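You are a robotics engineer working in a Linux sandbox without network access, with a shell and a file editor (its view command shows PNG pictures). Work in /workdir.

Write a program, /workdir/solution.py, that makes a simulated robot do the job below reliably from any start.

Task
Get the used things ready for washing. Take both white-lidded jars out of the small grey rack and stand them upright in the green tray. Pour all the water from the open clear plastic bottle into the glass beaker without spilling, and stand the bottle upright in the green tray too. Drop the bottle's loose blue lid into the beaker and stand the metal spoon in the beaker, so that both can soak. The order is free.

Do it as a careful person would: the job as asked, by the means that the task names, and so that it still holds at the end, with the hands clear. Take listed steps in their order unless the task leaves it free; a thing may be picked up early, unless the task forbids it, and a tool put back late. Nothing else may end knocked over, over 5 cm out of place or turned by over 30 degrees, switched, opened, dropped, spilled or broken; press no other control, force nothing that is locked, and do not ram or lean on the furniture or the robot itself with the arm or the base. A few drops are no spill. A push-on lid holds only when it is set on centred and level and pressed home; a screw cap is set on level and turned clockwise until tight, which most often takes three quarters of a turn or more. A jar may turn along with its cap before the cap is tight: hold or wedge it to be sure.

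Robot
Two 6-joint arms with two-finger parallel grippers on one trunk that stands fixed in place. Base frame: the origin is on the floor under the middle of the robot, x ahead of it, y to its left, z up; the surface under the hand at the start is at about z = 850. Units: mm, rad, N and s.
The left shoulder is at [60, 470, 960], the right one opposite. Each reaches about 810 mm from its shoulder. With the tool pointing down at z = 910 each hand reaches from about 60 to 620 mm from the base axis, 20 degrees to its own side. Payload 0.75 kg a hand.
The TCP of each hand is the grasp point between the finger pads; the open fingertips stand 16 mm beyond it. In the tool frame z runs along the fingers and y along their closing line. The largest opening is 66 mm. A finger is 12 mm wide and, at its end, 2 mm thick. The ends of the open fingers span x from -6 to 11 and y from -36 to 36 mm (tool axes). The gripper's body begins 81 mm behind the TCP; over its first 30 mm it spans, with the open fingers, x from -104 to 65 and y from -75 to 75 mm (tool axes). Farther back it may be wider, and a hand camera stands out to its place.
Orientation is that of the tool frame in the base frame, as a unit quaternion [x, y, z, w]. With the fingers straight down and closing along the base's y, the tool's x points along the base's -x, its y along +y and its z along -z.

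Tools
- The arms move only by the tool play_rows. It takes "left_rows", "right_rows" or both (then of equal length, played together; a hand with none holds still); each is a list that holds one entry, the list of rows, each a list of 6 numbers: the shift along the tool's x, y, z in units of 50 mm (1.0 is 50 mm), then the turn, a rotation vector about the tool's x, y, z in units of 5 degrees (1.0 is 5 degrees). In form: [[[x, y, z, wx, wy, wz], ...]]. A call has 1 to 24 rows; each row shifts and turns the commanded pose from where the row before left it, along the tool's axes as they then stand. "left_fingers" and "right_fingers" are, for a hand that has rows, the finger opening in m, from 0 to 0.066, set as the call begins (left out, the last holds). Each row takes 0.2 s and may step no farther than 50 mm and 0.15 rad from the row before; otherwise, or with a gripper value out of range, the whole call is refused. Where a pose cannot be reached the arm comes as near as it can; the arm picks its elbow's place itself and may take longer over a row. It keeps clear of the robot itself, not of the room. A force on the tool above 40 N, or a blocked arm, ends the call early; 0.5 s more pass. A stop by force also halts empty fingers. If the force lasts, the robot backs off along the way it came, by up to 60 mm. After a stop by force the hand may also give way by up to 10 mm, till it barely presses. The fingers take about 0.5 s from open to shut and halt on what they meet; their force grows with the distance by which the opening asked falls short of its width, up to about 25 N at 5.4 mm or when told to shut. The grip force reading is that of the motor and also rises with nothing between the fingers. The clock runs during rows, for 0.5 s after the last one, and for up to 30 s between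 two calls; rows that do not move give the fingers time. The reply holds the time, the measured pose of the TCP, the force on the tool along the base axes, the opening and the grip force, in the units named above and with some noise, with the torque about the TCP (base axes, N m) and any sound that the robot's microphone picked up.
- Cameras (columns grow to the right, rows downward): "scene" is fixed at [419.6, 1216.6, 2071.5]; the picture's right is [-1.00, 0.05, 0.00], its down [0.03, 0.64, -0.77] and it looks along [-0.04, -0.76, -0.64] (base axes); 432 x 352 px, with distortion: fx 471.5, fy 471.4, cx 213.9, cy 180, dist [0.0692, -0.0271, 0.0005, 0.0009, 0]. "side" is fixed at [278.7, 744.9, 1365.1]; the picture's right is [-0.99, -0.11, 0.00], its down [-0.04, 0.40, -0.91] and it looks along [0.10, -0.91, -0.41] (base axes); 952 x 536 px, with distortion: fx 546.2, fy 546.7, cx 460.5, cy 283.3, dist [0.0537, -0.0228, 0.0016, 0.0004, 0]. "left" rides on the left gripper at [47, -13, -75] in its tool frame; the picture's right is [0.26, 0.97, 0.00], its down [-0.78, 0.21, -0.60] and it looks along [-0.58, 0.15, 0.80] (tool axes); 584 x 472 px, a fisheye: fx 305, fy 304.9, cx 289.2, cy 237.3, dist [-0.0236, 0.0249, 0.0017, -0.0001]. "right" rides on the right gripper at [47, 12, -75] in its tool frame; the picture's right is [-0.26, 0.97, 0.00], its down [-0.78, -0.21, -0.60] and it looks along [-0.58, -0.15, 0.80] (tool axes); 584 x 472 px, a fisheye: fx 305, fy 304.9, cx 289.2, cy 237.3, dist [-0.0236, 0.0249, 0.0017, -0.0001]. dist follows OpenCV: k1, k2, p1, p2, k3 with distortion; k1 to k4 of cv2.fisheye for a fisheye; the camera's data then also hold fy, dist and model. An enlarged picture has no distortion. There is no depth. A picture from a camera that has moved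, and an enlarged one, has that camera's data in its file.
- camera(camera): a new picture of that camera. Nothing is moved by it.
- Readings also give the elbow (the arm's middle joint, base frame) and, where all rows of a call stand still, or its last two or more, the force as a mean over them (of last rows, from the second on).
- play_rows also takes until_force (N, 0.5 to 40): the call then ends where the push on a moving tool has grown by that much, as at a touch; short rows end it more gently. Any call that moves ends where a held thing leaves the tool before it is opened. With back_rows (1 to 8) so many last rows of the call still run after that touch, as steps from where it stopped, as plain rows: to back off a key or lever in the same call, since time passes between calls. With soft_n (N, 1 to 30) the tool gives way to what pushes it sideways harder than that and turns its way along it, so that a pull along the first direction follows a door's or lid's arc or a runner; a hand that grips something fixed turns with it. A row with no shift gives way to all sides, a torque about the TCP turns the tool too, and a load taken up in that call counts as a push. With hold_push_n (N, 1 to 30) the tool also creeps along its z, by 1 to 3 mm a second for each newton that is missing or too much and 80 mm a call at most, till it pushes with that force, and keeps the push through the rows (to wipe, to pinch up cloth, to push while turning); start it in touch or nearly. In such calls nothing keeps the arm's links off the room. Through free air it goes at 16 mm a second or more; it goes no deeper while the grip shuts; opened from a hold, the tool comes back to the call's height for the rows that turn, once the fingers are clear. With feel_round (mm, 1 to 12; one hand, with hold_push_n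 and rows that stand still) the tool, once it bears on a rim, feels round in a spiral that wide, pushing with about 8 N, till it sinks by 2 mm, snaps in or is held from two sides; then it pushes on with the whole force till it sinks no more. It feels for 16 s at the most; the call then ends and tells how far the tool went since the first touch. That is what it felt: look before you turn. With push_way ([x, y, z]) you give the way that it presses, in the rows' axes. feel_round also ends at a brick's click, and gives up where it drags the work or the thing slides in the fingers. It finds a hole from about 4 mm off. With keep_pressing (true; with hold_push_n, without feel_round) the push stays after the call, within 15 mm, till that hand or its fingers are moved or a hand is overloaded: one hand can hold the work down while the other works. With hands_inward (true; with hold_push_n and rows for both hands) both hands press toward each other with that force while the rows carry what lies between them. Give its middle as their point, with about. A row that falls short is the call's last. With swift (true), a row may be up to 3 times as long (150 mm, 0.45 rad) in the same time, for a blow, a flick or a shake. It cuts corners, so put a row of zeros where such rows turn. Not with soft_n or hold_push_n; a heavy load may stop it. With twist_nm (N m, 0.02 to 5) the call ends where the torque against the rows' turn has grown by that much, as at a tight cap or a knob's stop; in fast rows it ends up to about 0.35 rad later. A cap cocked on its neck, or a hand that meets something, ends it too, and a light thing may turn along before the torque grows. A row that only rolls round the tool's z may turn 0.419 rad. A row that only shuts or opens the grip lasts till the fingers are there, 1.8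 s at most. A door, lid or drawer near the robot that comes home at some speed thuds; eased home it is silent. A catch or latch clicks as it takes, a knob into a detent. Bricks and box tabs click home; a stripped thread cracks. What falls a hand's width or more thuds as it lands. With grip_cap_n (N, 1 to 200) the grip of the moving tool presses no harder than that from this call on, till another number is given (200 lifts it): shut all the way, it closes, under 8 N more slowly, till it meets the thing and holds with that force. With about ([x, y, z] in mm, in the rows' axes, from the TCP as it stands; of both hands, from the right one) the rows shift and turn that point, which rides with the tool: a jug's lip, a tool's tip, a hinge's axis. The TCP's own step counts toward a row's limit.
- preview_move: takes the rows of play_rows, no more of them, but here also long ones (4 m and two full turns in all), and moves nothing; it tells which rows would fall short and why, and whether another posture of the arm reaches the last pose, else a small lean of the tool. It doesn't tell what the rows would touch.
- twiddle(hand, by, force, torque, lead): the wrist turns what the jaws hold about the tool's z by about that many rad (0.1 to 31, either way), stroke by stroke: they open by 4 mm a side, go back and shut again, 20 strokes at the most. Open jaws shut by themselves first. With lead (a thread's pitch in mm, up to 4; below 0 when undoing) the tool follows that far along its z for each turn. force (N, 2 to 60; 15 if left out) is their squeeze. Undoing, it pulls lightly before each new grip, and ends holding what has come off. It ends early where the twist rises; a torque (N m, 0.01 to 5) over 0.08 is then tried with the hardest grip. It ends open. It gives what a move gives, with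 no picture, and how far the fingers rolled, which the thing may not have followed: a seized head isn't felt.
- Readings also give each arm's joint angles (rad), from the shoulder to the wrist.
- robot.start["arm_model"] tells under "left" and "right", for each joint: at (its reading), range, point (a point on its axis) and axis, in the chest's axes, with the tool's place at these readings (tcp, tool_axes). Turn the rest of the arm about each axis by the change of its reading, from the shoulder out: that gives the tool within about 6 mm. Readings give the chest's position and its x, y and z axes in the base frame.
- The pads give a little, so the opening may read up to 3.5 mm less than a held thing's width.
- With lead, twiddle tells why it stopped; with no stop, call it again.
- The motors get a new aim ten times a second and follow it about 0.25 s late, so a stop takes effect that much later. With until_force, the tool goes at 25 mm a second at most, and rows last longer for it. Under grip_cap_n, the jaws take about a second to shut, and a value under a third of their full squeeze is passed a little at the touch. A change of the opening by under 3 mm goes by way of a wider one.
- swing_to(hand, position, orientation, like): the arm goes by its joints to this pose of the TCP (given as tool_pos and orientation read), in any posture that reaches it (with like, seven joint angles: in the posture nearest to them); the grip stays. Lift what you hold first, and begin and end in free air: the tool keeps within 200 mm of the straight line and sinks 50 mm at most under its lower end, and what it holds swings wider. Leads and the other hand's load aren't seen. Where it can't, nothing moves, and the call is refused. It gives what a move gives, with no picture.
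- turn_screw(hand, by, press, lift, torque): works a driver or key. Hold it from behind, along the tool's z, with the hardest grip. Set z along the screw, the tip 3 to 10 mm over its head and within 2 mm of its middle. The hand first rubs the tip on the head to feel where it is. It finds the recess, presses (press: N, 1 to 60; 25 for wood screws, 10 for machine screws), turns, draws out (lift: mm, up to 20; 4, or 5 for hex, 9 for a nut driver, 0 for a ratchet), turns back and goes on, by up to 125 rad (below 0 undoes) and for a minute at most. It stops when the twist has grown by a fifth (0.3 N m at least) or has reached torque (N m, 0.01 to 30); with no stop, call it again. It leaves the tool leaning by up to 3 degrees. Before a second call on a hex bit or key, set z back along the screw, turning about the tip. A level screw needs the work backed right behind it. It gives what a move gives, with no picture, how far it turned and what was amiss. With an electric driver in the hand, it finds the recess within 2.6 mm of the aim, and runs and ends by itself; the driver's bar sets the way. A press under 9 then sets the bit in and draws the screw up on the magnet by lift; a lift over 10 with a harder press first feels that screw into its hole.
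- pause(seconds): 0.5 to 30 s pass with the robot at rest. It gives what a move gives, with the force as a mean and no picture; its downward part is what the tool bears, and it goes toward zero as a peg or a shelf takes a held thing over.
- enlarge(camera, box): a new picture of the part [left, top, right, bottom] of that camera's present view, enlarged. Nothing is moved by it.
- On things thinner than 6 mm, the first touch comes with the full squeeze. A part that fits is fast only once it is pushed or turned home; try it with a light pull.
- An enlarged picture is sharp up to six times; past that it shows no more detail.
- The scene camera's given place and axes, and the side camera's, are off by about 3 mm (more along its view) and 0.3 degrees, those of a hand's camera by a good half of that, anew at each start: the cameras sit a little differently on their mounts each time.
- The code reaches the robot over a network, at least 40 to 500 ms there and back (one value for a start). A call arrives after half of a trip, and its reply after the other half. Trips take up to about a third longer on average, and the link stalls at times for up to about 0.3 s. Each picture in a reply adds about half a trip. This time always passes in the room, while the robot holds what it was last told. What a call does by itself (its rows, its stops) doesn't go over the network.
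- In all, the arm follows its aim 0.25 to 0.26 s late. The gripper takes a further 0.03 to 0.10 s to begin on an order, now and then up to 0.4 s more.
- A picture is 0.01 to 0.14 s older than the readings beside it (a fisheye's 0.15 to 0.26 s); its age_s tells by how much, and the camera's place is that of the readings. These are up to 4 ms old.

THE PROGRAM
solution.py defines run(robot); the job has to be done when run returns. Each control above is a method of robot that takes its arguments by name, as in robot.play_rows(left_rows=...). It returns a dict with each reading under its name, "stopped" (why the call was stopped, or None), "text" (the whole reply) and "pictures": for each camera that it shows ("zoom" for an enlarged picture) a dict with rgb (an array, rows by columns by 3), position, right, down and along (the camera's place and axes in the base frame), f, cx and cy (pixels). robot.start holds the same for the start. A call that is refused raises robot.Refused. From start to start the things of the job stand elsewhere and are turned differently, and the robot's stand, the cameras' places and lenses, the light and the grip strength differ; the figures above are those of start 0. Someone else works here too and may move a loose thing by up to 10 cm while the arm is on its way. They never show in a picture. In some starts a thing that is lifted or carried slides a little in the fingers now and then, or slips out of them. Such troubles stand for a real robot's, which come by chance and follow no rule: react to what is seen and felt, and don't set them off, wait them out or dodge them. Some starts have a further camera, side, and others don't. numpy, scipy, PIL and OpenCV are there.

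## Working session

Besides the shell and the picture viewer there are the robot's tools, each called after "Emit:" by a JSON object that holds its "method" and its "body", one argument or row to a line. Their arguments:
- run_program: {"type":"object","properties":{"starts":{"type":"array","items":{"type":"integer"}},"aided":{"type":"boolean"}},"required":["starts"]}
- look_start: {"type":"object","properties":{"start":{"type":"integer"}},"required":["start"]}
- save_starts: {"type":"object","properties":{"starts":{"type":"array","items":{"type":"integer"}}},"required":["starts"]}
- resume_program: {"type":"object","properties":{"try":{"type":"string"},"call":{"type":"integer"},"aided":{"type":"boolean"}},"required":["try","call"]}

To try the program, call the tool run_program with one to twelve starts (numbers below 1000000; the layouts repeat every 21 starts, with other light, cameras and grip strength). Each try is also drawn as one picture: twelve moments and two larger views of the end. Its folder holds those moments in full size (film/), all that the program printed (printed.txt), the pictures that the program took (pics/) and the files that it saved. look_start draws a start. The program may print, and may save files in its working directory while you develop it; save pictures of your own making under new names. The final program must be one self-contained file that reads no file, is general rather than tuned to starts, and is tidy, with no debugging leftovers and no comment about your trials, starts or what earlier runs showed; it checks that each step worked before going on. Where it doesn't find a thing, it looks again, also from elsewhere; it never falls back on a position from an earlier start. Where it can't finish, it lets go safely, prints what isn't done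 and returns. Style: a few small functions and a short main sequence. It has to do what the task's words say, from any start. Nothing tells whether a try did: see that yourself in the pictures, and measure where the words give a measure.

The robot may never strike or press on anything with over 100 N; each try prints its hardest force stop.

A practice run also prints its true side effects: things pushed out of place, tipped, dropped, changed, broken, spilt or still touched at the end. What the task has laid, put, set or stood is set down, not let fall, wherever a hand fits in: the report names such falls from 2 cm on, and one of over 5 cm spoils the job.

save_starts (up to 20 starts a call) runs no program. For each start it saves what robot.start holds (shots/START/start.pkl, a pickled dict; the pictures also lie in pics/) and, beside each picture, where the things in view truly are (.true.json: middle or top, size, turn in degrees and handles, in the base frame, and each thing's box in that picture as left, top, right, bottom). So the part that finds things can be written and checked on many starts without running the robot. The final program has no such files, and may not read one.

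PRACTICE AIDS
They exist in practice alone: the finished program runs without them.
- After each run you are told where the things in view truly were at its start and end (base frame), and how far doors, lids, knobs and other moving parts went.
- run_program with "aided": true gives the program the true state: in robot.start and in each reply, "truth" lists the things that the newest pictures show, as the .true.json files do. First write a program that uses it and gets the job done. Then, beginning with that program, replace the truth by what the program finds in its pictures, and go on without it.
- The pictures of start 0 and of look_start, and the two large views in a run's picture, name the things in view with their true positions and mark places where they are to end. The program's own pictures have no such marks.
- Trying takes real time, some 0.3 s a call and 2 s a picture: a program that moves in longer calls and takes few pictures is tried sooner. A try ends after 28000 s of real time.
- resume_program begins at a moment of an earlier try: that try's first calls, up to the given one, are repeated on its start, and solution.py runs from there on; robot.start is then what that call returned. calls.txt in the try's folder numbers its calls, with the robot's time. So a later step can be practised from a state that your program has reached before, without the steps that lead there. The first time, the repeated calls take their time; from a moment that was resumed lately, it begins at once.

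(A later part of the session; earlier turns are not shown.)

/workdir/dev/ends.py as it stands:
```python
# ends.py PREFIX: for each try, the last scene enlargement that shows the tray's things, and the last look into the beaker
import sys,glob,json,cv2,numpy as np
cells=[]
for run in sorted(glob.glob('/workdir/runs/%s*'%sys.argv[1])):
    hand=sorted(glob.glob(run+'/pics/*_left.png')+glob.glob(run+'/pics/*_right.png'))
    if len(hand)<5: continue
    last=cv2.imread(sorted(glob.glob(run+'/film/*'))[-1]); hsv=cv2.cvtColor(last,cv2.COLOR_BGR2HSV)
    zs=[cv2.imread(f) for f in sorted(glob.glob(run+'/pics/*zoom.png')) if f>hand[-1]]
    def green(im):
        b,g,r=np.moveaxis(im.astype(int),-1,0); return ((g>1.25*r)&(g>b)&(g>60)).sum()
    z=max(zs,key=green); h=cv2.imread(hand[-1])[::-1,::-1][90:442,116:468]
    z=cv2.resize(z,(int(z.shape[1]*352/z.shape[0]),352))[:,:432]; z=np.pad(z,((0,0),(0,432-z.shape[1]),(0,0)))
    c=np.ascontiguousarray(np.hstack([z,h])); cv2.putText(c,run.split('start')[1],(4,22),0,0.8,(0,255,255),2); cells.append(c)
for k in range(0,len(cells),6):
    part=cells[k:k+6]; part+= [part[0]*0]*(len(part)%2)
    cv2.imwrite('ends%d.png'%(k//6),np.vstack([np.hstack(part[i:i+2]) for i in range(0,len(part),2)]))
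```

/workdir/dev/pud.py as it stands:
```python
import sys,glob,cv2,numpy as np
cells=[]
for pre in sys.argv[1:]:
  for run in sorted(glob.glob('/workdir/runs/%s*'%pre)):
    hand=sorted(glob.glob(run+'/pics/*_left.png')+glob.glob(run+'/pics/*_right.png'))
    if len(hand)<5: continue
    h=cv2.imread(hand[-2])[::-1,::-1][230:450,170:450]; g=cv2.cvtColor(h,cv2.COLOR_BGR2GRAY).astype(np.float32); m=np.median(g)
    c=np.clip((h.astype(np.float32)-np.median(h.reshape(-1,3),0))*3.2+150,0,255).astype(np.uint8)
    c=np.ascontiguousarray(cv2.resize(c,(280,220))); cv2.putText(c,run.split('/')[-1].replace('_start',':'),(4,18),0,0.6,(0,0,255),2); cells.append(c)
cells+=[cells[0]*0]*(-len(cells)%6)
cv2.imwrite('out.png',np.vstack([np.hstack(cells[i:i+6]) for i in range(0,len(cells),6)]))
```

Emit:
{"method": "run_program", "body": {
  "starts": [131,132,134,135,136,137,139,140,141,142,143,144]
}}

```text
start 131: the program ran to its end; ended at 427 s after 192 calls; force stops 0; side effects: none; picture: runs/043_start131/film.png
truly, at the start (base frame, mm): rinse water bottle middle [587.0, -97.0, 897.0], turned 133.0 degrees; lab beaker middle [444.0, -51.0, 897.0], turned -49.0 degrees; jar tray top [597.0, 67.0, 854.0], turned -97.0 degrees; slurry jar middle [401.0, 230.0, 878.0], turned -90.0 degrees; sample jar middle [401.0, 150.0, 878.0], turned -50.0 degrees; water bottle lid middle [320.0, 90.0, 855.0], turned -90.0 degrees; powder spoon middle [399.0, -274.0, 857.0], turned 14.0 degrees; emergency stop button middle [580.0, -490.0, 1093.0], slid to 0.0 (shut 0.0, open 8.0); jar lid middle [401.0, 150.0, 901.0], turned -50.0 degrees; cell power switch middle [598.0, -490.0, 1016.0], turned to 90.0 degrees (shut 0.0, open 90.0); cell light switch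 middle [597.0, -435.0, 1016.0], turned to 90.0 degrees (shut 0.0, open 90.0); jar lid middle [401.0, 230.0, 901.0], turned -90.0 degrees; next button middle [602.0, -380.0, 1018.0], slid to -0.0 (shut 0.0, open 4.0); mixer hood middle [500.0, -695.0, 977.0], turned to -0.0 degrees (shut 0.0, open 80.0); back button middle [602.0, -325.0, 1018.0], slid to -0.0 (shut 0.0, open 4.0); mixer start button middle [384.0, -703.0, 890.0], slid to -0.0 (shut 0.0, open 4.0)
truly, at the end (base frame, mm): rinse water bottle middle [589.0, 12.0, 901.0], turned 147.0 degrees; lab beaker middle [444.0, -51.0, 897.0], turned -49.0 degrees; jar tray top [597.0, 67.0, 854.0], turned -97.0 degrees; slurry jar middle [633.0, 94.0, 878.0], turned -41.0 degrees; sample jar middle [575.0, 135.0, 878.0], turned -26.0 degrees; water bottle lid middle [438.0, -61.0, 860.0], turned -117.0 degrees; powder spoon middle [443.0, -41.0, 922.0], turned -83.0 degrees; mixer time dial middle [379.0, -744.0, 888.0], turned to 0.0 degrees (shut 0.0, open 90.0); mixer start button middle [384.0, -703.0, 890.0], slid to -0.0 (shut 0.0, open 4.0); lab balance side door middle [490.0, 879.0, 1042.0], slid to 0.0 (shut 0.0, open 108.0)
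truly, parts that move: emergency stop button slides from 0 (shut) to 8 (open) mm: 0 at the start, 0 to 0 on the way, 0 at the end; cell power switch turns from 0 (shut) to 90 (open) degrees: 90 at the start, 90 to 90 on the way, 90 at the end; cell light switch turns from 0 (shut) to 90 (open) degrees: 90 at the start, 90 to 90 on the way, 90 at the end; next button slides from 0 (shut) to 4 (open) mm: -0 at the start, -0 to -0 on the way, -0 at the end; mixer hood turns from 0 (shut) to 80 (open) degrees: -0 at the start, -0 to -0 on the way, -0 at the end; back button slides from 0 (shut) to 4 (open) mm: -0 at the start, -0 to -0 on the way, -0 at the end; mixer start button slides from 0 (shut) to 4 (open) mm: -0 at the start, -0 to -0 on the way, -0 at the end; lab balance tare button slides from 0 (shut) to 2 (open) mm: -0 at the start, -0 to -0 on the way, -0 at the end

start 132: the program ran to its end; ended at 405 s after 183 calls; force stops 0; side effects: none; picture: runs/043_start132/film.png
truly, at the start (base frame, mm): rinse water bottle middle [614.0, -185.0, 897.0], turned 137.0 degrees; lab beaker middle [321.0, -55.0, 897.0], turned -180.0 degrees; jar tray top [599.0, 15.0, 854.0], turned -103.0 degrees; slurry jar middle [401.0, 230.0, 878.0], turned -90.0 degrees; sample jar middle [401.0, 150.0, 878.0], turned -50.0 degrees; water bottle lid middle [320.0, 90.0, 855.0], turned -90.0 degrees; powder spoon middle [338.0, -234.0, 857.0], turned 44.0 degrees; emergency stop button middle [580.0, -490.0, 1093.0], slid to 0.0 (shut 0.0, open 8.0); jar lid middle [401.0, 150.0, 901.0], turned -50.0 degrees; cell power switch middle [598.0, -490.0, 1016.0], turned to 90.0 degrees (shut 0.0, open 90.0); cell light switch middle [597.0,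 -435.0, 1016.0], turned to 90.0 degrees (shut 0.0, open 90.0); jar lid middle [401.0, 230.0, 901.0], turned -90.0 degrees; next button middle [602.0, -380.0, 1018.0], slid to -0.0 (shut 0.0, open 4.0); mixer hood middle [500.0, -695.0, 977.0], turned to -0.0 degrees (shut 0.0, open 80.0); back button middle [602.0, -325.0, 1018.0], slid to -0.0 (shut 0.0, open 4.0); mixer start button middle [384.0, -703.0, 890.0], slid to -0.0 (shut 0.0, open 4.0)
truly, at the end (base frame, mm): rinse water bottle middle [588.0, -40.0, 901.0], turned -162.0 degrees; lab beaker middle [321.0, -55.0, 897.0], turned -180.0 degrees; jar tray top [599.0, 15.0, 854.0], turned -103.0 degrees; slurry jar middle [644.0, 73.0, 878.0], turned -28.0 degrees; sample jar middle [579.0, 52.0, 878.0], turned -98.0 degrees; water bottle lid middle [322.0, -66.0, 860.0], turned -105.0 degrees; powder spoon middle [314.0, -45.0, 922.0], turned -66.0 degrees; mixer time dial middle [379.0, -744.0, 888.0], turned to 0.0 degrees (shut 0.0, open 90.0); mixer start button middle [384.0, -703.0, 890.0], slid to -0.0 (shut 0.0, open 4.0); lab balance side door middle [490.0, 879.0, 1042.0], slid to 0.0 (shut 0.0, open 108.0)
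truly, parts that move: emergency stop button slides from 0 (shut) to 8 (open) mm: 0 at the start, 0 to 0 on the way, 0 at the end; cell power switch turns from 0 (shut) to 90 (open) degrees: 90 at the start, 90 to 90 on the way, 90 at the end; cell light switch turns from 0 (shut) to 90 (open) degrees: 90 at the start, 90 to 90 on the way, 90 at the end; next button slides from 0 (shut) to 4 (open) mm: -0 at the start, -0 to -0 on the way, -0 at the end; mixer hood turns from 0 (shut) to 80 (open) degrees: -0 at the start, -0 to -0 on the way, -0 at the end; back button slides from 0 (shut) to 4 (open) mm: -0 at the start, -0 to -0 on the way, -0 at the end; mixer start button slides from 0 (shut) to 4 (open) mm: -0 at the start, -0 to -0 on the way, -0 at the end; mixer time dial turns from 0 (shut) to 90 (open) degrees: 0 at the start, 0 to 0 on the way, 0 at the end

start 134: the program ran to its end; ended at 384 s after 185 calls; force stops 0; side effects: none; picture: runs/043_start134/film.png
truly, at the start (base frame, mm): rinse water bottle middle [519.0, -196.0, 897.0], turned -148.0 degrees; lab beaker middle [272.0, -65.0, 897.0], turned 180.0 degrees; jar tray top [590.0, 86.0, 854.0], turned 96.0 degrees; slurry jar middle [401.0, 180.0, 878.0], turned -90.0 degrees; sample jar middle [401.0, 100.0, 878.0], turned -50.0 degrees; water bottle lid middle [320.0, 40.0, 855.0], turned -90.0 degrees; powder spoon middle [355.0, -237.0, 857.0], turned -131.0 degrees; emergency stop button middle [580.0, -540.0, 1093.0], slid to 0.0 (shut 0.0, open 8.0); ethanol pump middle [595.0, 450.0, 1046.0], slid to -0.0 (shut 0.0, open 20.0); cell light switch middle [597.0, -485.0, 1016.0], turned to 90.0 degrees (shut 0.0, open 90.0); next button middle [602.0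, -430.0, 1018.0], slid to -0.0 (shut 0.0, open 4.0); cell power switch middle [598.0, -540.0, 1016.0], turned to 90.0 degrees (shut 0.0, open 90.0); back button middle [602.0, -375.0, 1018.0], slid to -0.0 (shut 0.0, open 4.0); crucible middle [533.0, -495.0, 872.0], turned -90.0 degrees; ethanol dispenser middle [571.0, 450.0, 936.0], turned -90.0 degrees; crucible middle [533.0, -540.0, 872.0], turned -53.0 degrees
truly, at the end (base frame, mm): rinse water bottle middle [572.0, 24.0, 901.0], turned -147.0 degrees; lab beaker middle [272.0, -65.0, 897.0], turned 180.0 degrees; jar tray top [590.0, 86.0, 854.0], turned 96.0 degrees; slurry jar middle [618.0, 121.0, 878.0], turned -90.0 degrees; sample jar middle [555.0, 117.0, 878.0], turned -38.0 degrees; water bottle lid middle [275.0, -73.0, 859.0], turned -104.0 degrees; powder spoon middle [256.0, -54.0, 925.0], turned -35.0 degrees; mixer time dial middle [379.0, -794.0, 888.0], turned to 0.0 degrees (shut 0.0, open 90.0); mixer start button middle [384.0, -753.0, 890.0], slid to -0.0 (shut 0.0, open 4.0); lab balance side door middle [490.0, 829.0, 1042.0], slid to 0.0 (shut 0.0, open 108.0)
truly, parts that move: emergency stop button slides from 0 (shut) to 8 (open) mm: 0 at the start, 0 to 0 on the way, 0 at the end; ethanol pump slides from 0 (shut) to 20 (open) mm: -0 at the start, -0 to -0 on the way, -0 at the end; cell light switch turns from 0 (shut) to 90 (open) degrees: 90 at the start, 90 to 90 on the way, 90 at the end; next button slides from 0 (shut) to 4 (open) mm: -0 at the start, -0 to -0 on the way, -0 at the end; cell power switch turns from 0 (shut) to 90 (open) degrees: 90 at the start, 90 to 90 on the way, 90 at the end; back button slides from 0 (shut) to 4 (open) mm: -0 at the start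, -0 to -0 on the way, -0 at the end; lab balance tare button slides from 0 (shut) to 2 (open) mm: -0 at the start, -0 to -0 on the way, -0 at the end; mixer hood turns from 0 (shut) to 80 (open) degrees: -0 at the start, -0 to -0 on the way, -0 at the end

start 135: the program ran to its end; ended at 461 s after 212 calls; force stops 0; side effects: none; picture: runs/043_start135/film.png
truly, at the start (base frame, mm): rinse water bottle middle [519.0, -69.0, 897.0], turned -91.0 degrees; lab beaker middle [340.0, 45.0, 897.0], turned 116.0 degrees; jar tray top [591.0, 145.0, 854.0], turned -80.0 degrees; slurry jar middle [401.0, 280.0, 878.0], turned -90.0 degrees; sample jar middle [401.0, 200.0, 878.0], turned -50.0 degrees; water bottle lid middle [320.0, 140.0, 855.0], turned -90.0 degrees; powder spoon middle [358.0, -301.0, 857.0], turned 7.0 degrees; emergency stop button middle [580.0, -440.0, 1093.0], slid to 0.0 (shut 0.0, open 8.0); mixer hood middle [500.0, -645.0, 977.0], turned to -0.0 degrees (shut 0.0, open 80.0); cell power switch middle [598.0, -440.0, 1016.0], turned to 90.0 degrees (shut 0.0, open 90.0); jar lid middle [401.0, 200.0, 901.0], turned -50.0 degrees; mixer start button middle [384.0, -653.0, 890.0], slid to -0.0 (shut 0.0, open 4.0); cell light switch middle [597.0, -385.0, 1016.0], turned to 90.0 degrees (shut 0.0, open 90.0); mixer cup middle [500.0, -645.0, 940.0], turned to -0.0 degrees (shut 0.0, open 360.0); jar lid middle [401.0, 280.0, 901.0], turned -90.0 degrees; mixer time dial middle [379.0, -694.0, 888.0], turned to 0.0 degrees (shut 0.0, open 90.0)
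truly, at the end (base frame, mm): rinse water bottle middle [625.0, 94.0, 901.0], turned -95.0 degrees; lab beaker middle [340.0, 45.0, 897.0], turned 116.0 degrees; jar tray top [591.0, 145.0, 854.0], turned -80.0 degrees; slurry jar middle [562.0, 140.0, 878.0], turned -126.0 degrees; sample jar middle [582.0, 209.0, 878.0], turned -38.0 degrees; water bottle lid middle [341.0, 36.0, 859.0], turned -103.0 degrees; powder spoon middle [331.0, 67.0, 928.0], turned -75.0 degrees; mixer time dial middle [379.0, -694.0, 888.0], turned to 0.0 degrees (shut 0.0, open 90.0); mixer start button middle [384.0, -653.0, 890.0], slid to -0.0 (shut 0.0, open 4.0)
truly, parts that move: emergency stop button slides from 0 (shut) to 8 (open) mm: 0 at the start, 0 to 0 on the way, 0 at the end; mixer hood turns from 0 (shut) to 80 (open) degrees: -0 at the start, -0 to -0 on the way, -0 at the end; cell power switch turns from 0 (shut) to 90 (open) degrees: 90 at the start, 90 to 90 on the way, 90 at the end; mixer start button slides from 0 (shut) to 4 (open) mm: -0 at the start, -0 to -0 on the way, -0 at the end; cell light switch turns from 0 (shut) to 90 (open) degrees: 90 at the start, 90 to 90 on the way, 90 at the end; mixer cup turns from 0 (shut) to 360 (open) degrees: -0 at the start, -0 to -0 on the way, -0 at the end; mixer time dial turns from 0 (shut) to 90 (open) degrees: 0 at the start, 0 to 0 on the way, 0 at the end; next button slides from 0 (shut) to 4 (open) mm: -0 at the start, -0 to -0 on the way, -0 at the end
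Trouble: the fingers missed the spoon

start 136: the program ran to its end; ended at 360 s after 198 calls; force stops 0; side effects: none; picture: runs/043_start136/film.png
truly, at the start (base frame, mm): rinse water bottle middle [558.0, -234.0, 897.0], turned 165.0 degrees; lab beaker middle [379.0, -139.0, 897.0], turned 163.0 degrees; jar tray top [555.0, 20.0, 854.0], turned -95.0 degrees; slurry jar middle [401.0, 180.0, 878.0], turned -90.0 degrees; sample jar middle [401.0, 100.0, 878.0], turned -50.0 degrees; water bottle lid middle [320.0, 40.0, 855.0], turned -90.0 degrees; powder spoon middle [294.0, -275.0, 857.0], turned 75.0 degrees; ethanol pump middle [595.0, 450.0, 1046.0], slid to -0.0 (shut 0.0, open 20.0); ethanol dispenser middle [571.0, 450.0, 936.0], turned -90.0 degrees; back button middle [602.0, -375.0, 1018.0], slid to -0.0 (shut 0.0, open 4.0); jar lid middle [401.0, 180.0, 901.0], turned -90.0 degrees; jar lid middle [401.0, 100.0, 901.0], turned -50.0 degrees; lab balance side door middle [490.0, 829.0, 1042.0], slid to 0.0 (shut 0.0, open 108.0); next button middle [602.0, -430.0, 1018.0], slid to -0.0 (shut 0.0, open 4.0); grit pot middle [600.0, 575.0, 880.0], turned -90.0 degrees
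truly, at the end (base frame, mm): rinse water bottle middle [552.0, -38.0, 901.0], turned -172.0 degrees; lab beaker middle [379.0, -139.0, 897.0], turned 163.0 degrees; jar tray top [555.0, 20.0, 854.0], turned -95.0 degrees; slurry jar middle [589.0, 50.0, 878.0], turned -103.0 degrees; sample jar middle [529.0, 56.0, 878.0], turned -49.0 degrees; water bottle lid middle [389.0, -144.0, 887.0], turned -109.0 degrees; powder spoon middle [387.0, -139.0, 913.0], turned 161.0 degrees; mixer time dial middle [379.0, -794.0, 888.0], turned to 0.0 degrees (shut 0.0, open 90.0); mixer start button middle [384.0, -753.0, 890.0], slid to -0.0 (shut 0.0, open 4.0); lab balance side door middle [490.0, 829.0, 1042.0], slid to 0.0 (shut 0.0, open 108.0)
truly, parts that move: ethanol pump slides from 0 (shut) to 20 (open) mm: -0 at the start, -0 to -0 on the way, -0 at the end; back button slides from 0 (shut) to 4 (open) mm: -0 at the start, -0 to -0 on the way, -0 at the end; lab balance side door slides from 0 (shut) to 108 (open) mm: 0 at the start, 0 to 0 on the way, 0 at the end; next button slides from 0 (shut) to 4 (open) mm: -0 at the start, -0 to -0 on the way, -0 at the end; lab balance tare button slides from 0 (shut) to 2 (open) mm: -0 at the start, -0 to -0 on the way, -0 at the end; mixer start button slides from 0 (shut) to 4 (open) mm: -0 at the start, -0 to -0 on the way, -0 at the end; mixer time dial turns from 0 (shut) to 90 (open) degrees: 0 at the start, 0 to 0 on the way, 0 at the end; cell light switch turns from 0 (shut) to 90 (open) degrees: 90 at the start, 90 to 90 on the way, 90 at the end

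start 137: the program ran to its end; ended at 370 s after 185 calls; force stops 0; side effects: none; picture: runs/043_start137/film.png
truly, at the start (base frame, mm): rinse water bottle middle [553.0, -326.0, 897.0], turned -172.0 degrees; lab beaker middle [361.0, -128.0, 897.0], turned -75.0 degrees; jar tray top [553.0, -159.0, 854.0], turned -103.0 degrees; slurry jar middle [401.0, 130.0, 878.0], turned -90.0 degrees; sample jar middle [401.0, 50.0, 878.0], turned -50.0 degrees; water bottle lid middle [320.0, -10.0, 855.0], turned -90.0 degrees; powder spoon middle [419.0, -456.0, 857.0], turned -172.0 degrees; ethanol pump middle [595.0, 400.0, 1046.0], slid to -0.0 (shut 0.0, open 20.0); lab balance side door middle [490.0, 779.0, 1042.0], slid to 0.0 (shut 0.0, open 108.0); ethanol dispenser middle [571.0, 400.0, 936.0], turned -90.0 degrees; back button middle [602.0, -425.0, 1018.0], slid to -0.0 (shut 0.0, open 4.0); jar lid middle [401.0, 50.0, 901.0], turned -50.0 degrees; grit pot middle [600.0, 525.0, 880.0], turned -90.0 degrees; lab balance tare button middle [372.0, 820.0, 911.0], slid to -0.0 (shut 0.0, open 2.0); jar tray middle [553.0, -159.0, 864.0], turned -103.0 degrees
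truly, at the end (base frame, mm): rinse water bottle middle [550.0, -155.0, 901.0], turned 117.0 degrees; lab beaker middle [361.0, -128.0, 897.0], turned -75.0 degrees; jar tray top [552.0, -157.0, 854.0], turned -103.0 degrees; slurry jar middle [537.0, -85.0, 878.0], turned -65.0 degrees; sample jar middle [537.0, -224.0, 878.0], turned -62.0 degrees; water bottle lid middle [355.0, -119.0, 887.0], turned -109.0 degrees; powder spoon middle [357.0, -123.0, 914.0], turned -45.0 degrees; mixer time dial middle [379.0, -844.0, 888.0], turned to 0.0 degrees (shut 0.0, open 90.0); mixer start button middle [384.0, -803.0, 890.0], slid to -0.0 (shut 0.0, open 4.0); lab balance side door middle [490.0, 779.0, 1042.0], slid to 0.0 (shut 0.0, open 108.0)
truly, parts that move: ethanol pump slides from 0 (shut) to 20 (open) mm: -0 at the start, -0 to -0 on the way, -0 at the end; lab balance side door slides from 0 (shut) to 108 (open) mm: 0 at the start, 0 to 0 on the way, 0 at the end; back button slides from 0 (shut) to 4 (open) mm: -0 at the start, -0 to -0 on the way, -0 at the end; lab balance tare button slides from 0 (shut) to 2 (open) mm: -0 at the start, -0 to -0 on the way, -0 at the end; mixer start button slides from 0 (shut) to 4 (open) mm: -0 at the start, -0 to -0 on the way, -0 at the end; mixer time dial turns from 0 (shut) to 90 (open) degrees: 0 at the start, 0 to 0 on the way, 0 at the end; next button slides from 0 (shut) to 4 (open) mm: -0 at the start, -0 to -0 on the way, -0 at the end; cell light switch turns from 0 (shut) to 90 (open) degrees: 90 at the start, 90 to 90 on the way, 90 at the end

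start 139: the program ran to its end; ended at 408 s after 188 calls; force stops 0; side effects: none; picture: runs/043_start139/film.png
truly, at the start (base frame, mm): rinse water bottle middle [507.0, -163.0, 897.0], turned 24.0 degrees; lab beaker middle [428.0, -21.0, 897.0], turned 41.0 degrees; jar tray top [607.0, -8.0, 854.0], turned 87.0 degrees; slurry jar middle [401.0, 230.0, 878.0], turned -90.0 degrees; sample jar middle [401.0, 150.0, 878.0], turned -50.0 degrees; water bottle lid middle [320.0, 90.0, 855.0], turned -90.0 degrees; powder spoon middle [308.0, -261.0, 857.0], turned 87.0 degrees; emergency stop button middle [580.0, -490.0, 1093.0], slid to 0.0 (shut 0.0, open 8.0); ethanol pump middle [595.0, 500.0, 1046.0], slid to -0.0 (shut 0.0, open 20.0); cell power switch middle [598.0, -490.0, 1016.0], turned to 90.0 degrees (shut 0.0, open 90.0); cell light switch middle [597.0, -435.0, 1016.0], turned to 90.0 degrees (shut 0.0, open 90.0); next button middle [602.0, -380.0, 1018.0], slid to -0.0 (shut 0.0, open 4.0); mixer hood middle [500.0, -695.0, 977.0], turned to -0.0 degrees (shut 0.0, open 80.0); back button middle [602.0, -325.0, 1018.0], slid to -0.0 (shut 0.0, open 4.0); jar lid middle [401.0, 230.0, 901.0], turned -90.0 degrees; mixer start button middle [384.0, -703.0, 890.0], slid to -0.0 (shut 0.0, open 4.0)
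truly, at the end (base frame, mm): rinse water bottle middle [607.0, -37.0, 901.0], turned -12.0 degrees; lab beaker middle [428.0, -21.0, 897.0], turned 41.0 degrees; jar tray top [607.0, -8.0, 854.0], turned 87.0 degrees; slurry jar middle [580.0, 61.0, 878.0], turned -126.0 degrees; sample jar middle [640.0, 54.0, 878.0], turned -122.0 degrees; water bottle lid middle [441.0, -16.0, 888.0], turned -38.0 degrees; powder spoon middle [435.0, -15.0, 914.0], turned -136.0 degrees; mixer time dial middle [379.0, -744.0, 888.0], turned to 0.0 degrees (shut 0.0, open 90.0); mixer start button middle [384.0, -703.0, 890.0], slid to -0.0 (shut 0.0, open 4.0); lab balance side door middle [490.0, 879.0, 1042.0], slid to 0.0 (shut 0.0, open 108.0)
truly, parts that move: emergency stop button slides from 0 (shut) to 8 (open) mm: 0 at the start, 0 to 0 on the way, 0 at the end; ethanol pump slides from 0 (shut) to 20 (open) mm: -0 at the start, -0 to -0 on the way, -0 at the end; cell power switch turns from 0 (shut) to 90 (open) degrees: 90 at the start, 90 to 90 on the way, 90 at the end; cell light switch turns from 0 (shut) to 90 (open) degrees: 90 at the start, 90 to 90 on the way, 90 at the end; next button slides from 0 (shut) to 4 (open) mm: -0 at the start, -0 to -0 on the way, -0 at the end; mixer hood turns from 0 (shut) to 80 (open) degrees: -0 at the start, -0 to -0 on the way, -0 at the end; back button slides from 0 (shut) to 4 (open) mm: -0 at the start, -0 to -0 on the way, -0 at the end; mixer start button slides from 0 (shut) to 4 (open) mm: -0 at the start, -0 to -0 on the way, -0 at the end

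start 140: the program ran to its end; ended at 430 s after 192 calls; force stops 0; side effects: none; picture: runs/043_start140/film.png
truly, at the start (base frame, mm): rinse water bottle middle [546.0, -258.0, 897.0], turned 57.0 degrees; lab beaker middle [348.0, -85.0, 897.0], turned 171.0 degrees; jar tray top [631.0, 103.0, 854.0], turned 81.0 degrees; slurry jar middle [401.0, 180.0, 878.0], turned -90.0 degrees; sample jar middle [401.0, 100.0, 878.0], turned -50.0 degrees; water bottle lid middle [320.0, 40.0, 855.0], turned -90.0 degrees; powder spoon middle [381.0, -378.0, 857.0], turned 53.0 degrees; ethanol pump middle [595.0, 450.0, 1046.0], slid to -0.0 (shut 0.0, open 20.0); jar lid middle [401.0, 100.0, 901.0], turned -50.0 degrees; ethanol dispenser middle [571.0, 450.0, 936.0], turned -90.0 degrees; jar lid middle [401.0, 180.0, 901.0], turned -90.0 degrees; lab balance side door middle [490.0, 829.0, 1042.0], slid to 0.0 (shut 0.0, open 108.0); grit pot middle [600.0, 575.0, 880.0], turned -90.0 degrees
truly, at the end (base frame, mm): rinse water bottle middle [598.0, 46.0, 901.0], turned 54.0 degrees; lab beaker middle [348.0, -85.0, 897.0], turned 171.0 degrees; jar tray top [631.0, 103.0, 854.0], turned 81.0 degrees; slurry jar middle [606.0, 140.0, 878.0], turned -91.0 degrees; sample jar middle [671.0, 128.0, 878.0], turned -110.0 degrees; water bottle lid middle [359.0, -83.0, 888.0], turned -37.0 degrees; powder spoon middle [351.0, -79.0, 914.0], turned -134.0 degrees; mixer time dial middle [379.0, -794.0, 888.0], turned to 0.0 degrees (shut 0.0, open 90.0); mixer start button middle [384.0, -753.0, 890.0], slid to -0.0 (shut 0.0, open 4.0); lab balance side door middle [490.0, 829.0, 1042.0], slid to 0.0 (shut 0.0, open 108.0)
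truly, parts that move: ethanol pump slides from 0 (shut) to 20 (open) mm: -0 at the start, -0 to -0 on the way, -0 at the end; lab balance side door slides from 0 (shut) to 108 (open) mm: 0 at the start, 0 to 0 on the way, 0 at the end; lab balance tare button slides from 0 (shut) to 2 (open) mm: -0 at the start, -0 to -0 on the way, -0 at the end; mixer start button slides from 0 (shut) to 4 (open) mm: -0 at the start, -0 to -0 on the way, -0 at the end; mixer time dial turns from 0 (shut) to 90 (open) degrees: 0 at the start, 0 to 0 on the way, 0 at the end; mixer hood turns from 0 (shut) to 80 (open) degrees: -0 at the start, -0 to -0 on the way, -0 at the end; mixer cup turns from 0 (shut) to 360 (open) degrees: -0 at the start, -0 to -0 on the way, -0 at the end; back button slides from 0 (shut) to 4 (open) mm: -0 at the start, -0 to -0 on the way, -0 at the end

start 141: the program ran to its end; ended at 468 s after 217 calls; force stops 0; side effects: none; picture: runs/043_start141/film.png
truly, at the start (base frame, mm): rinse water bottle middle [534.0, -113.0, 897.0], turned 91.0 degrees; lab beaker middle [434.0, 87.0, 897.0], turned 76.0 degrees; jar tray top [618.0, 112.0, 854.0], turned -81.0 degrees; slurry jar middle [401.0, 280.0, 878.0], turned -90.0 degrees; sample jar middle [401.0, 200.0, 878.0], turned -50.0 degrees; water bottle lid middle [320.0, 140.0, 855.0], turned -90.0 degrees; powder spoon middle [344.0, -127.0, 857.0], turned 148.0 degrees; emergency stop button middle [580.0, -440.0, 1093.0], slid to 0.0 (shut 0.0, open 8.0); jar lid middle [401.0, 200.0, 901.0], turned -50.0 degrees; jar lid middle [401.0, 280.0, 901.0], turned -90.0 degrees; mixer hood middle [500.0, -645.0, 977.0], turned to -0.0 degrees (shut 0.0, open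 80.0); cell power switch middle [598.0, -440.0, 1016.0], turned to 90.0 degrees (shut 0.0, open 90.0); mixer start button middle [384.0, -653.0, 890.0], slid to -0.0 (shut 0.0, open 4.0); cell light switch middle [597.0, -385.0, 1016.0], turned to 90.0 degrees (shut 0.0, open 90.0); mixer cup middle [500.0, -645.0, 940.0], turned to -0.0 degrees (shut 0.0, open 360.0); mixer time dial middle [379.0, -694.0, 888.0], turned to 0.0 degrees (shut 0.0, open 90.0)
truly, at the end (base frame, mm): rinse water bottle middle [605.0, 53.0, 901.0], turned 91.0 degrees; lab beaker middle [434.0, 87.0, 897.0], turned 76.0 degrees; jar tray top [618.0, 112.0, 854.0], turned -81.0 degrees; slurry jar middle [580.0, 170.0, 878.0], turned -102.0 degrees; sample jar middle [643.0, 150.0, 878.0], turned -86.0 degrees; water bottle lid middle [446.0, 92.0, 889.0], turned -71.0 degrees; powder spoon middle [440.0, 95.0, 914.0], turned -143.0 degrees; mixer time dial middle [379.0, -694.0, 888.0], turned to 0.0 degrees (shut 0.0, open 90.0); mixer start button middle [384.0, -653.0, 890.0], slid to -0.0 (shut 0.0, open 4.0); lab balance side door middle [490.0, 929.0, 1042.0], slid to 0.0 (shut 0.0, open 108.0)
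truly, parts that move: emergency stop button slides from 0 (shut) to 8 (open) mm: 0 at the start, 0 to 0 on the way, 0 at the end; mixer hood turns from 0 (shut) to 80 (open) degrees: -0 at the start, -0 to -0 on the way, -0 at the end; cell power switch turns from 0 (shut) to 90 (open) degrees: 90 at the start, 90 to 90 on the way, 90 at the end; mixer start button slides from 0 (shut) to 4 (open) mm: -0 at the start, -0 to -0 on the way, -0 at the end; cell light switch turns from 0 (shut) to 90 (open) degrees: 90 at the start, 90 to 90 on the way, 90 at the end; mixer cup turns from 0 (shut) to 360 (open) degrees: -0 at the start, -0 to -0 on the way, -0 at the end; mixer time dial turns from 0 (shut) to 90 (open) degrees: 0 at the start, 0 to 0 on the way, 0 at the end; next button slides from 0 (shut) to 4 (open) mm: -0 at the start, -0 to -0 on the way, -0 at the end
Trouble: the fingers missed the spoon

start 142: the program ran to its end; ended at 444 s after 190 calls; force stops 0; side effects: none; picture: runs/043_start142/film.png
truly, at the start (base frame, mm): rinse water bottle middle [477.0, -257.0, 897.0], turned -162.0 degrees; lab beaker middle [309.0, -32.0, 897.0], turned -86.0 degrees; jar tray top [588.0, 46.0, 854.0], turned -77.0 degrees; slurry jar middle [401.0, 180.0, 878.0], turned -90.0 degrees; sample jar middle [401.0, 100.0, 878.0], turned -50.0 degrees; water bottle lid middle [320.0, 40.0, 855.0], turned -90.0 degrees; powder spoon middle [343.0, -297.0, 857.0], turned 49.0 degrees; ethanol pump middle [595.0, 450.0, 1046.0], slid to -0.0 (shut 0.0, open 20.0); back button middle [602.0, -375.0, 1018.0], slid to -0.0 (shut 0.0, open 4.0); ethanol dispenser middle [571.0, 450.0, 936.0], turned -90.0 degrees; jar lid middle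 [401.0, 100.0, 901.0], turned -50.0 degrees; jar lid middle [401.0, 180.0, 901.0], turned -90.0 degrees; next button middle [602.0, -430.0, 1018.0], slid to -0.0 (shut 0.0, open 4.0); lab balance side door middle [490.0, 829.0, 1042.0], slid to 0.0 (shut 0.0, open 108.0); grit pot middle [600.0, 575.0, 880.0], turned -90.0 degrees
truly, at the end (base frame, mm): rinse water bottle middle [602.0, -12.0, 901.0], turned -160.0 degrees; lab beaker middle [309.0, -32.0, 897.0], turned -86.0 degrees; jar tray top [588.0, 45.0, 854.0], turned -77.0 degrees; slurry jar middle [609.0, 84.0, 878.0], turned -75.0 degrees; sample jar middle [552.0, 71.0, 878.0], turned -38.0 degrees; water bottle lid middle [313.0, -42.0, 859.0], turned -100.0 degrees; powder spoon middle [299.0, -12.0, 929.0], turned -63.0 degrees; mixer time dial middle [379.0, -794.0, 888.0], turned to 0.0 degrees (shut 0.0, open 90.0); mixer start button middle [384.0, -753.0, 890.0], slid to -0.0 (shut 0.0, open 4.0)
truly, parts that move: ethanol pump slides from 0 (shut) to 20 (open) mm: -0 at the start, -0 to -0 on the way, -0 at the end; back button slides from 0 (shut) to 4 (open) mm: -0 at the start, -0 to -0 on the way, -0 at the end; next button slides from 0 (shut) to 4 (open) mm: -0 at the start, -0 to -0 on the way, -0 at the end; lab balance side door slides from 0 (shut) to 108 (open) mm: 0 at the start, 0 to 0 on the way, 0 at the end; lab balance tare button slides from 0 (shut) to 2 (open) mm: -0 at the start, -0 to -0 on the way, -0 at the end; mixer start button slides from 0 (shut) to 4 (open) mm: -0 at the start, -0 to -0 on the way, -0 at the end; mixer time dial turns from 0 (shut) to 90 (open) degrees: 0 at the start, 0 to 0 on the way, 0 at the end; cell light switch turns from 0 (shut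) to 90 (open) degrees: 90 at the start, 90 to 90 on the way, 90 at the end

start 143: the program ran to its end; ended at 490 s after 226 calls; force stops 0; side effects: none; picture: runs/043_start143/film.png
truly, at the start (base frame, mm): rinse water bottle middle [571.0, -199.0, 897.0], turned -150.0 degrees; lab beaker middle [356.0, -137.0, 897.0], turned 34.0 degrees; jar tray top [639.0, -49.0, 854.0], turned 177.0 degrees; slurry jar middle [451.0, 180.0, 878.0], turned -90.0 degrees; sample jar middle [451.0, 100.0, 878.0], turned -50.0 degrees; water bottle lid middle [370.0, 40.0, 855.0], turned -90.0 degrees; powder spoon middle [433.0, -332.0, 857.0], turned 138.0 degrees; ethanol pump middle [645.0, 450.0, 1046.0], slid to -0.0 (shut 0.0, open 20.0); jar lid middle [451.0, 180.0, 901.0], turned -90.0 degrees; back button middle [652.0, -375.0, 1018.0], slid to -0.0 (shut 0.0, open 4.0); ethanol dispenser middle [621.0, 450.0, 936.0], turned -90.0 degrees; jar lid middle [451.0, 100.0, 901.0], turned -50.0 degrees
truly, at the end (base frame, mm): rinse water bottle middle [676.0, -43.0, 901.0], turned 133.0 degrees; lab beaker middle [355.0, -137.0, 897.0], turned 34.0 degrees; jar tray top [637.0, -47.0, 854.0], turned 177.0 degrees; slurry jar middle [575.0, -13.0, 878.0], turned -53.0 degrees; sample jar middle [604.0, -76.0, 878.0], turned -63.0 degrees; water bottle lid middle [366.0, -152.0, 884.0], turned 162.0 degrees; powder spoon middle [365.0, -139.0, 914.0], turned 148.0 degrees; mixer time dial middle [429.0, -794.0, 888.0], turned to 0.0 degrees (shut 0.0, open 90.0); mixer start button middle [434.0, -753.0, 890.0], slid to -0.0 (shut 0.0, open 4.0)
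truly, parts that move: ethanol pump slides from 0 (shut) to 20 (open) mm: -0 at the start, -0 to -0 on the way, -0 at the end; back button slides from 0 (shut) to 4 (open) mm: -0 at the start, -0 to -0 on the way, -0 at the end; lab balance tare button slides from 0 (shut) to 2 (open) mm: -0 at the start, -0 to -0 on the way, -0 at the end; mixer time dial turns from 0 (shut) to 90 (open) degrees: 0 at the start, 0 to 0 on the way, 0 at the end; mixer start button slides from 0 (shut) to 4 (open) mm: -0 at the start, -0 to -0 on the way, -0 at the end; next button slides from 0 (shut) to 4 (open) mm: -0 at the start, -0 to -0 on the way, -0 at the end; cell light switch turns from 0 (shut) to 90 (open) degrees: 90 at the start, 90 to 90 on the way, 90 at the end; emergency stop button slides from 0 (shut) to 8 (open) mm: 0 at the start, 0 to 0 on the way, 0 at the end

start 144: the program ran to its end; ended at 418 s after 200 calls; force stops 0; side effects: none; picture: runs/043_start144/film.png
truly, at the start (base frame, mm): rinse water bottle middle [557.0, -177.0, 897.0], turned -56.0 degrees; lab beaker middle [321.0, 34.0, 897.0], turned 178.0 degrees; jar tray top [602.0, 75.0, 854.0], turned -67.0 degrees; slurry jar middle [401.0, 280.0, 878.0], turned -90.0 degrees; sample jar middle [401.0, 200.0, 878.0], turned -50.0 degrees; water bottle lid middle [320.0, 140.0, 855.0], turned -90.0 degrees; powder spoon middle [358.0, -268.0, 857.0], turned 115.0 degrees; emergency stop button middle [580.0, -440.0, 1093.0], slid to 0.0 (shut 0.0, open 8.0); jar lid middle [401.0, 200.0, 901.0], turned -50.0 degrees; mixer hood middle [500.0, -645.0, 977.0], turned to -0.0 degrees (shut 0.0, open 80.0); jar lid middle [401.0, 280.0, 901.0], turned -90.0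 degrees; cell power switch middle [598.0, -440.0, 1016.0], turned to 90.0 degrees (shut 0.0, open 90.0); mixer start button middle [384.0, -653.0, 890.0], slid to -0.0 (shut 0.0, open 4.0); cell light switch middle [597.0, -385.0, 1016.0], turned to 90.0 degrees (shut 0.0, open 90.0); mixer cup middle [500.0, -645.0, 940.0], turned to -0.0 degrees (shut 0.0, open 360.0); mixer time dial middle [379.0, -694.0, 888.0], turned to 0.0 degrees (shut 0.0, open 90.0)
truly, at the end (base frame, mm): rinse water bottle middle [603.0, 14.0, 901.0], turned 29.0 degrees; lab beaker middle [321.0, 34.0, 897.0], turned 178.0 degrees; slurry jar middle [561.0, 92.0, 878.0], turned -142.0 degrees; sample jar middle [621.0, 117.0, 878.0], turned -84.0 degrees; water bottle lid middle [330.0, 39.0, 889.0], turned -11.0 degrees; powder spoon middle [327.0, 37.0, 914.0], turned -146.0 degrees; mixer time dial middle [379.0, -694.0, 888.0], turned to 0.0 degrees (shut 0.0, open 90.0); mixer start button middle [384.0, -653.0, 890.0], slid to -0.0 (shut 0.0, open 4.0)
truly, parts that move: emergency stop button slides from 0 (shut) to 8 (open) mm: 0 at the start, 0 to 0 on the way, 0 at the end; mixer hood turns from 0 (shut) to 80 (open) degrees: -0 at the start, -0 to -0 on the way, -0 at the end; cell power switch turns from 0 (shut) to 90 (open) degrees: 90 at the start, 90 to 90 on the way, 90 at the end; mixer start button slides from 0 (shut) to 4 (open) mm: -0 at the start, -0 to -0 on the way, -0 at the end; cell light switch turns from 0 (shut) to 90 (open) degrees: 90 at the start, 90 to 90 on the way, 90 at the end; mixer cup turns from 0 (shut) to 360 (open) degrees: -0 at the start, -0 to -0 on the way, -0 at the end; mixer time dial turns from 0 (shut) to 90 (open) degrees: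 0 at the start, 0 to 0 on the way, 0 at the end; next button slides from 0 (shut) to 4 (open) mm: -0 at the start, -0 to -0 on the way, -0 at the end
```

```bash
cd /workdir/dev; python3 ends.py 043; python3 pud.py 043; for d in ../runs/043_*; do echo "$d: $(cat $d/printed.txt)"; done; cmp ../solution.py final019.py && echo final019; grep -nE "open\(|import |print\(" ../solution.py
```

```text
../runs/043_start131: 
../runs/043_start132: 
../runs/043_start134: 
../runs/043_start135: Trouble: the fingers missed the spoon
../runs/043_start136: 
../runs/043_start137: 
../runs/043_start139: 
../runs/043_start140: 
../runs/043_start141: Trouble: the fingers missed the spoon
../runs/043_start142: 
../runs/043_start143: 
../runs/043_start144: 
final019
7:from contextlib import suppress
8:from copy import copy
9:from functools import lru_cache, partial
10:from itertools import product
12:import cv2
13:import numpy as np
14:from scipy.optimize import least_squares
15:from scipy.spatial.transform import Rotation
556:    def open(self, opening):
972:        arm.open(pinch(thing))
975:        arm.open(OPEN)
1035:    arm.open(min(arm.width + (11 if kind is LID else 18), OPEN))
1037:    arm.open(OPEN)
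1267:            arm.open(OPEN)
1279:            print(f"Trouble: {error}")
1287:        print(f"Not done: {task}")
```

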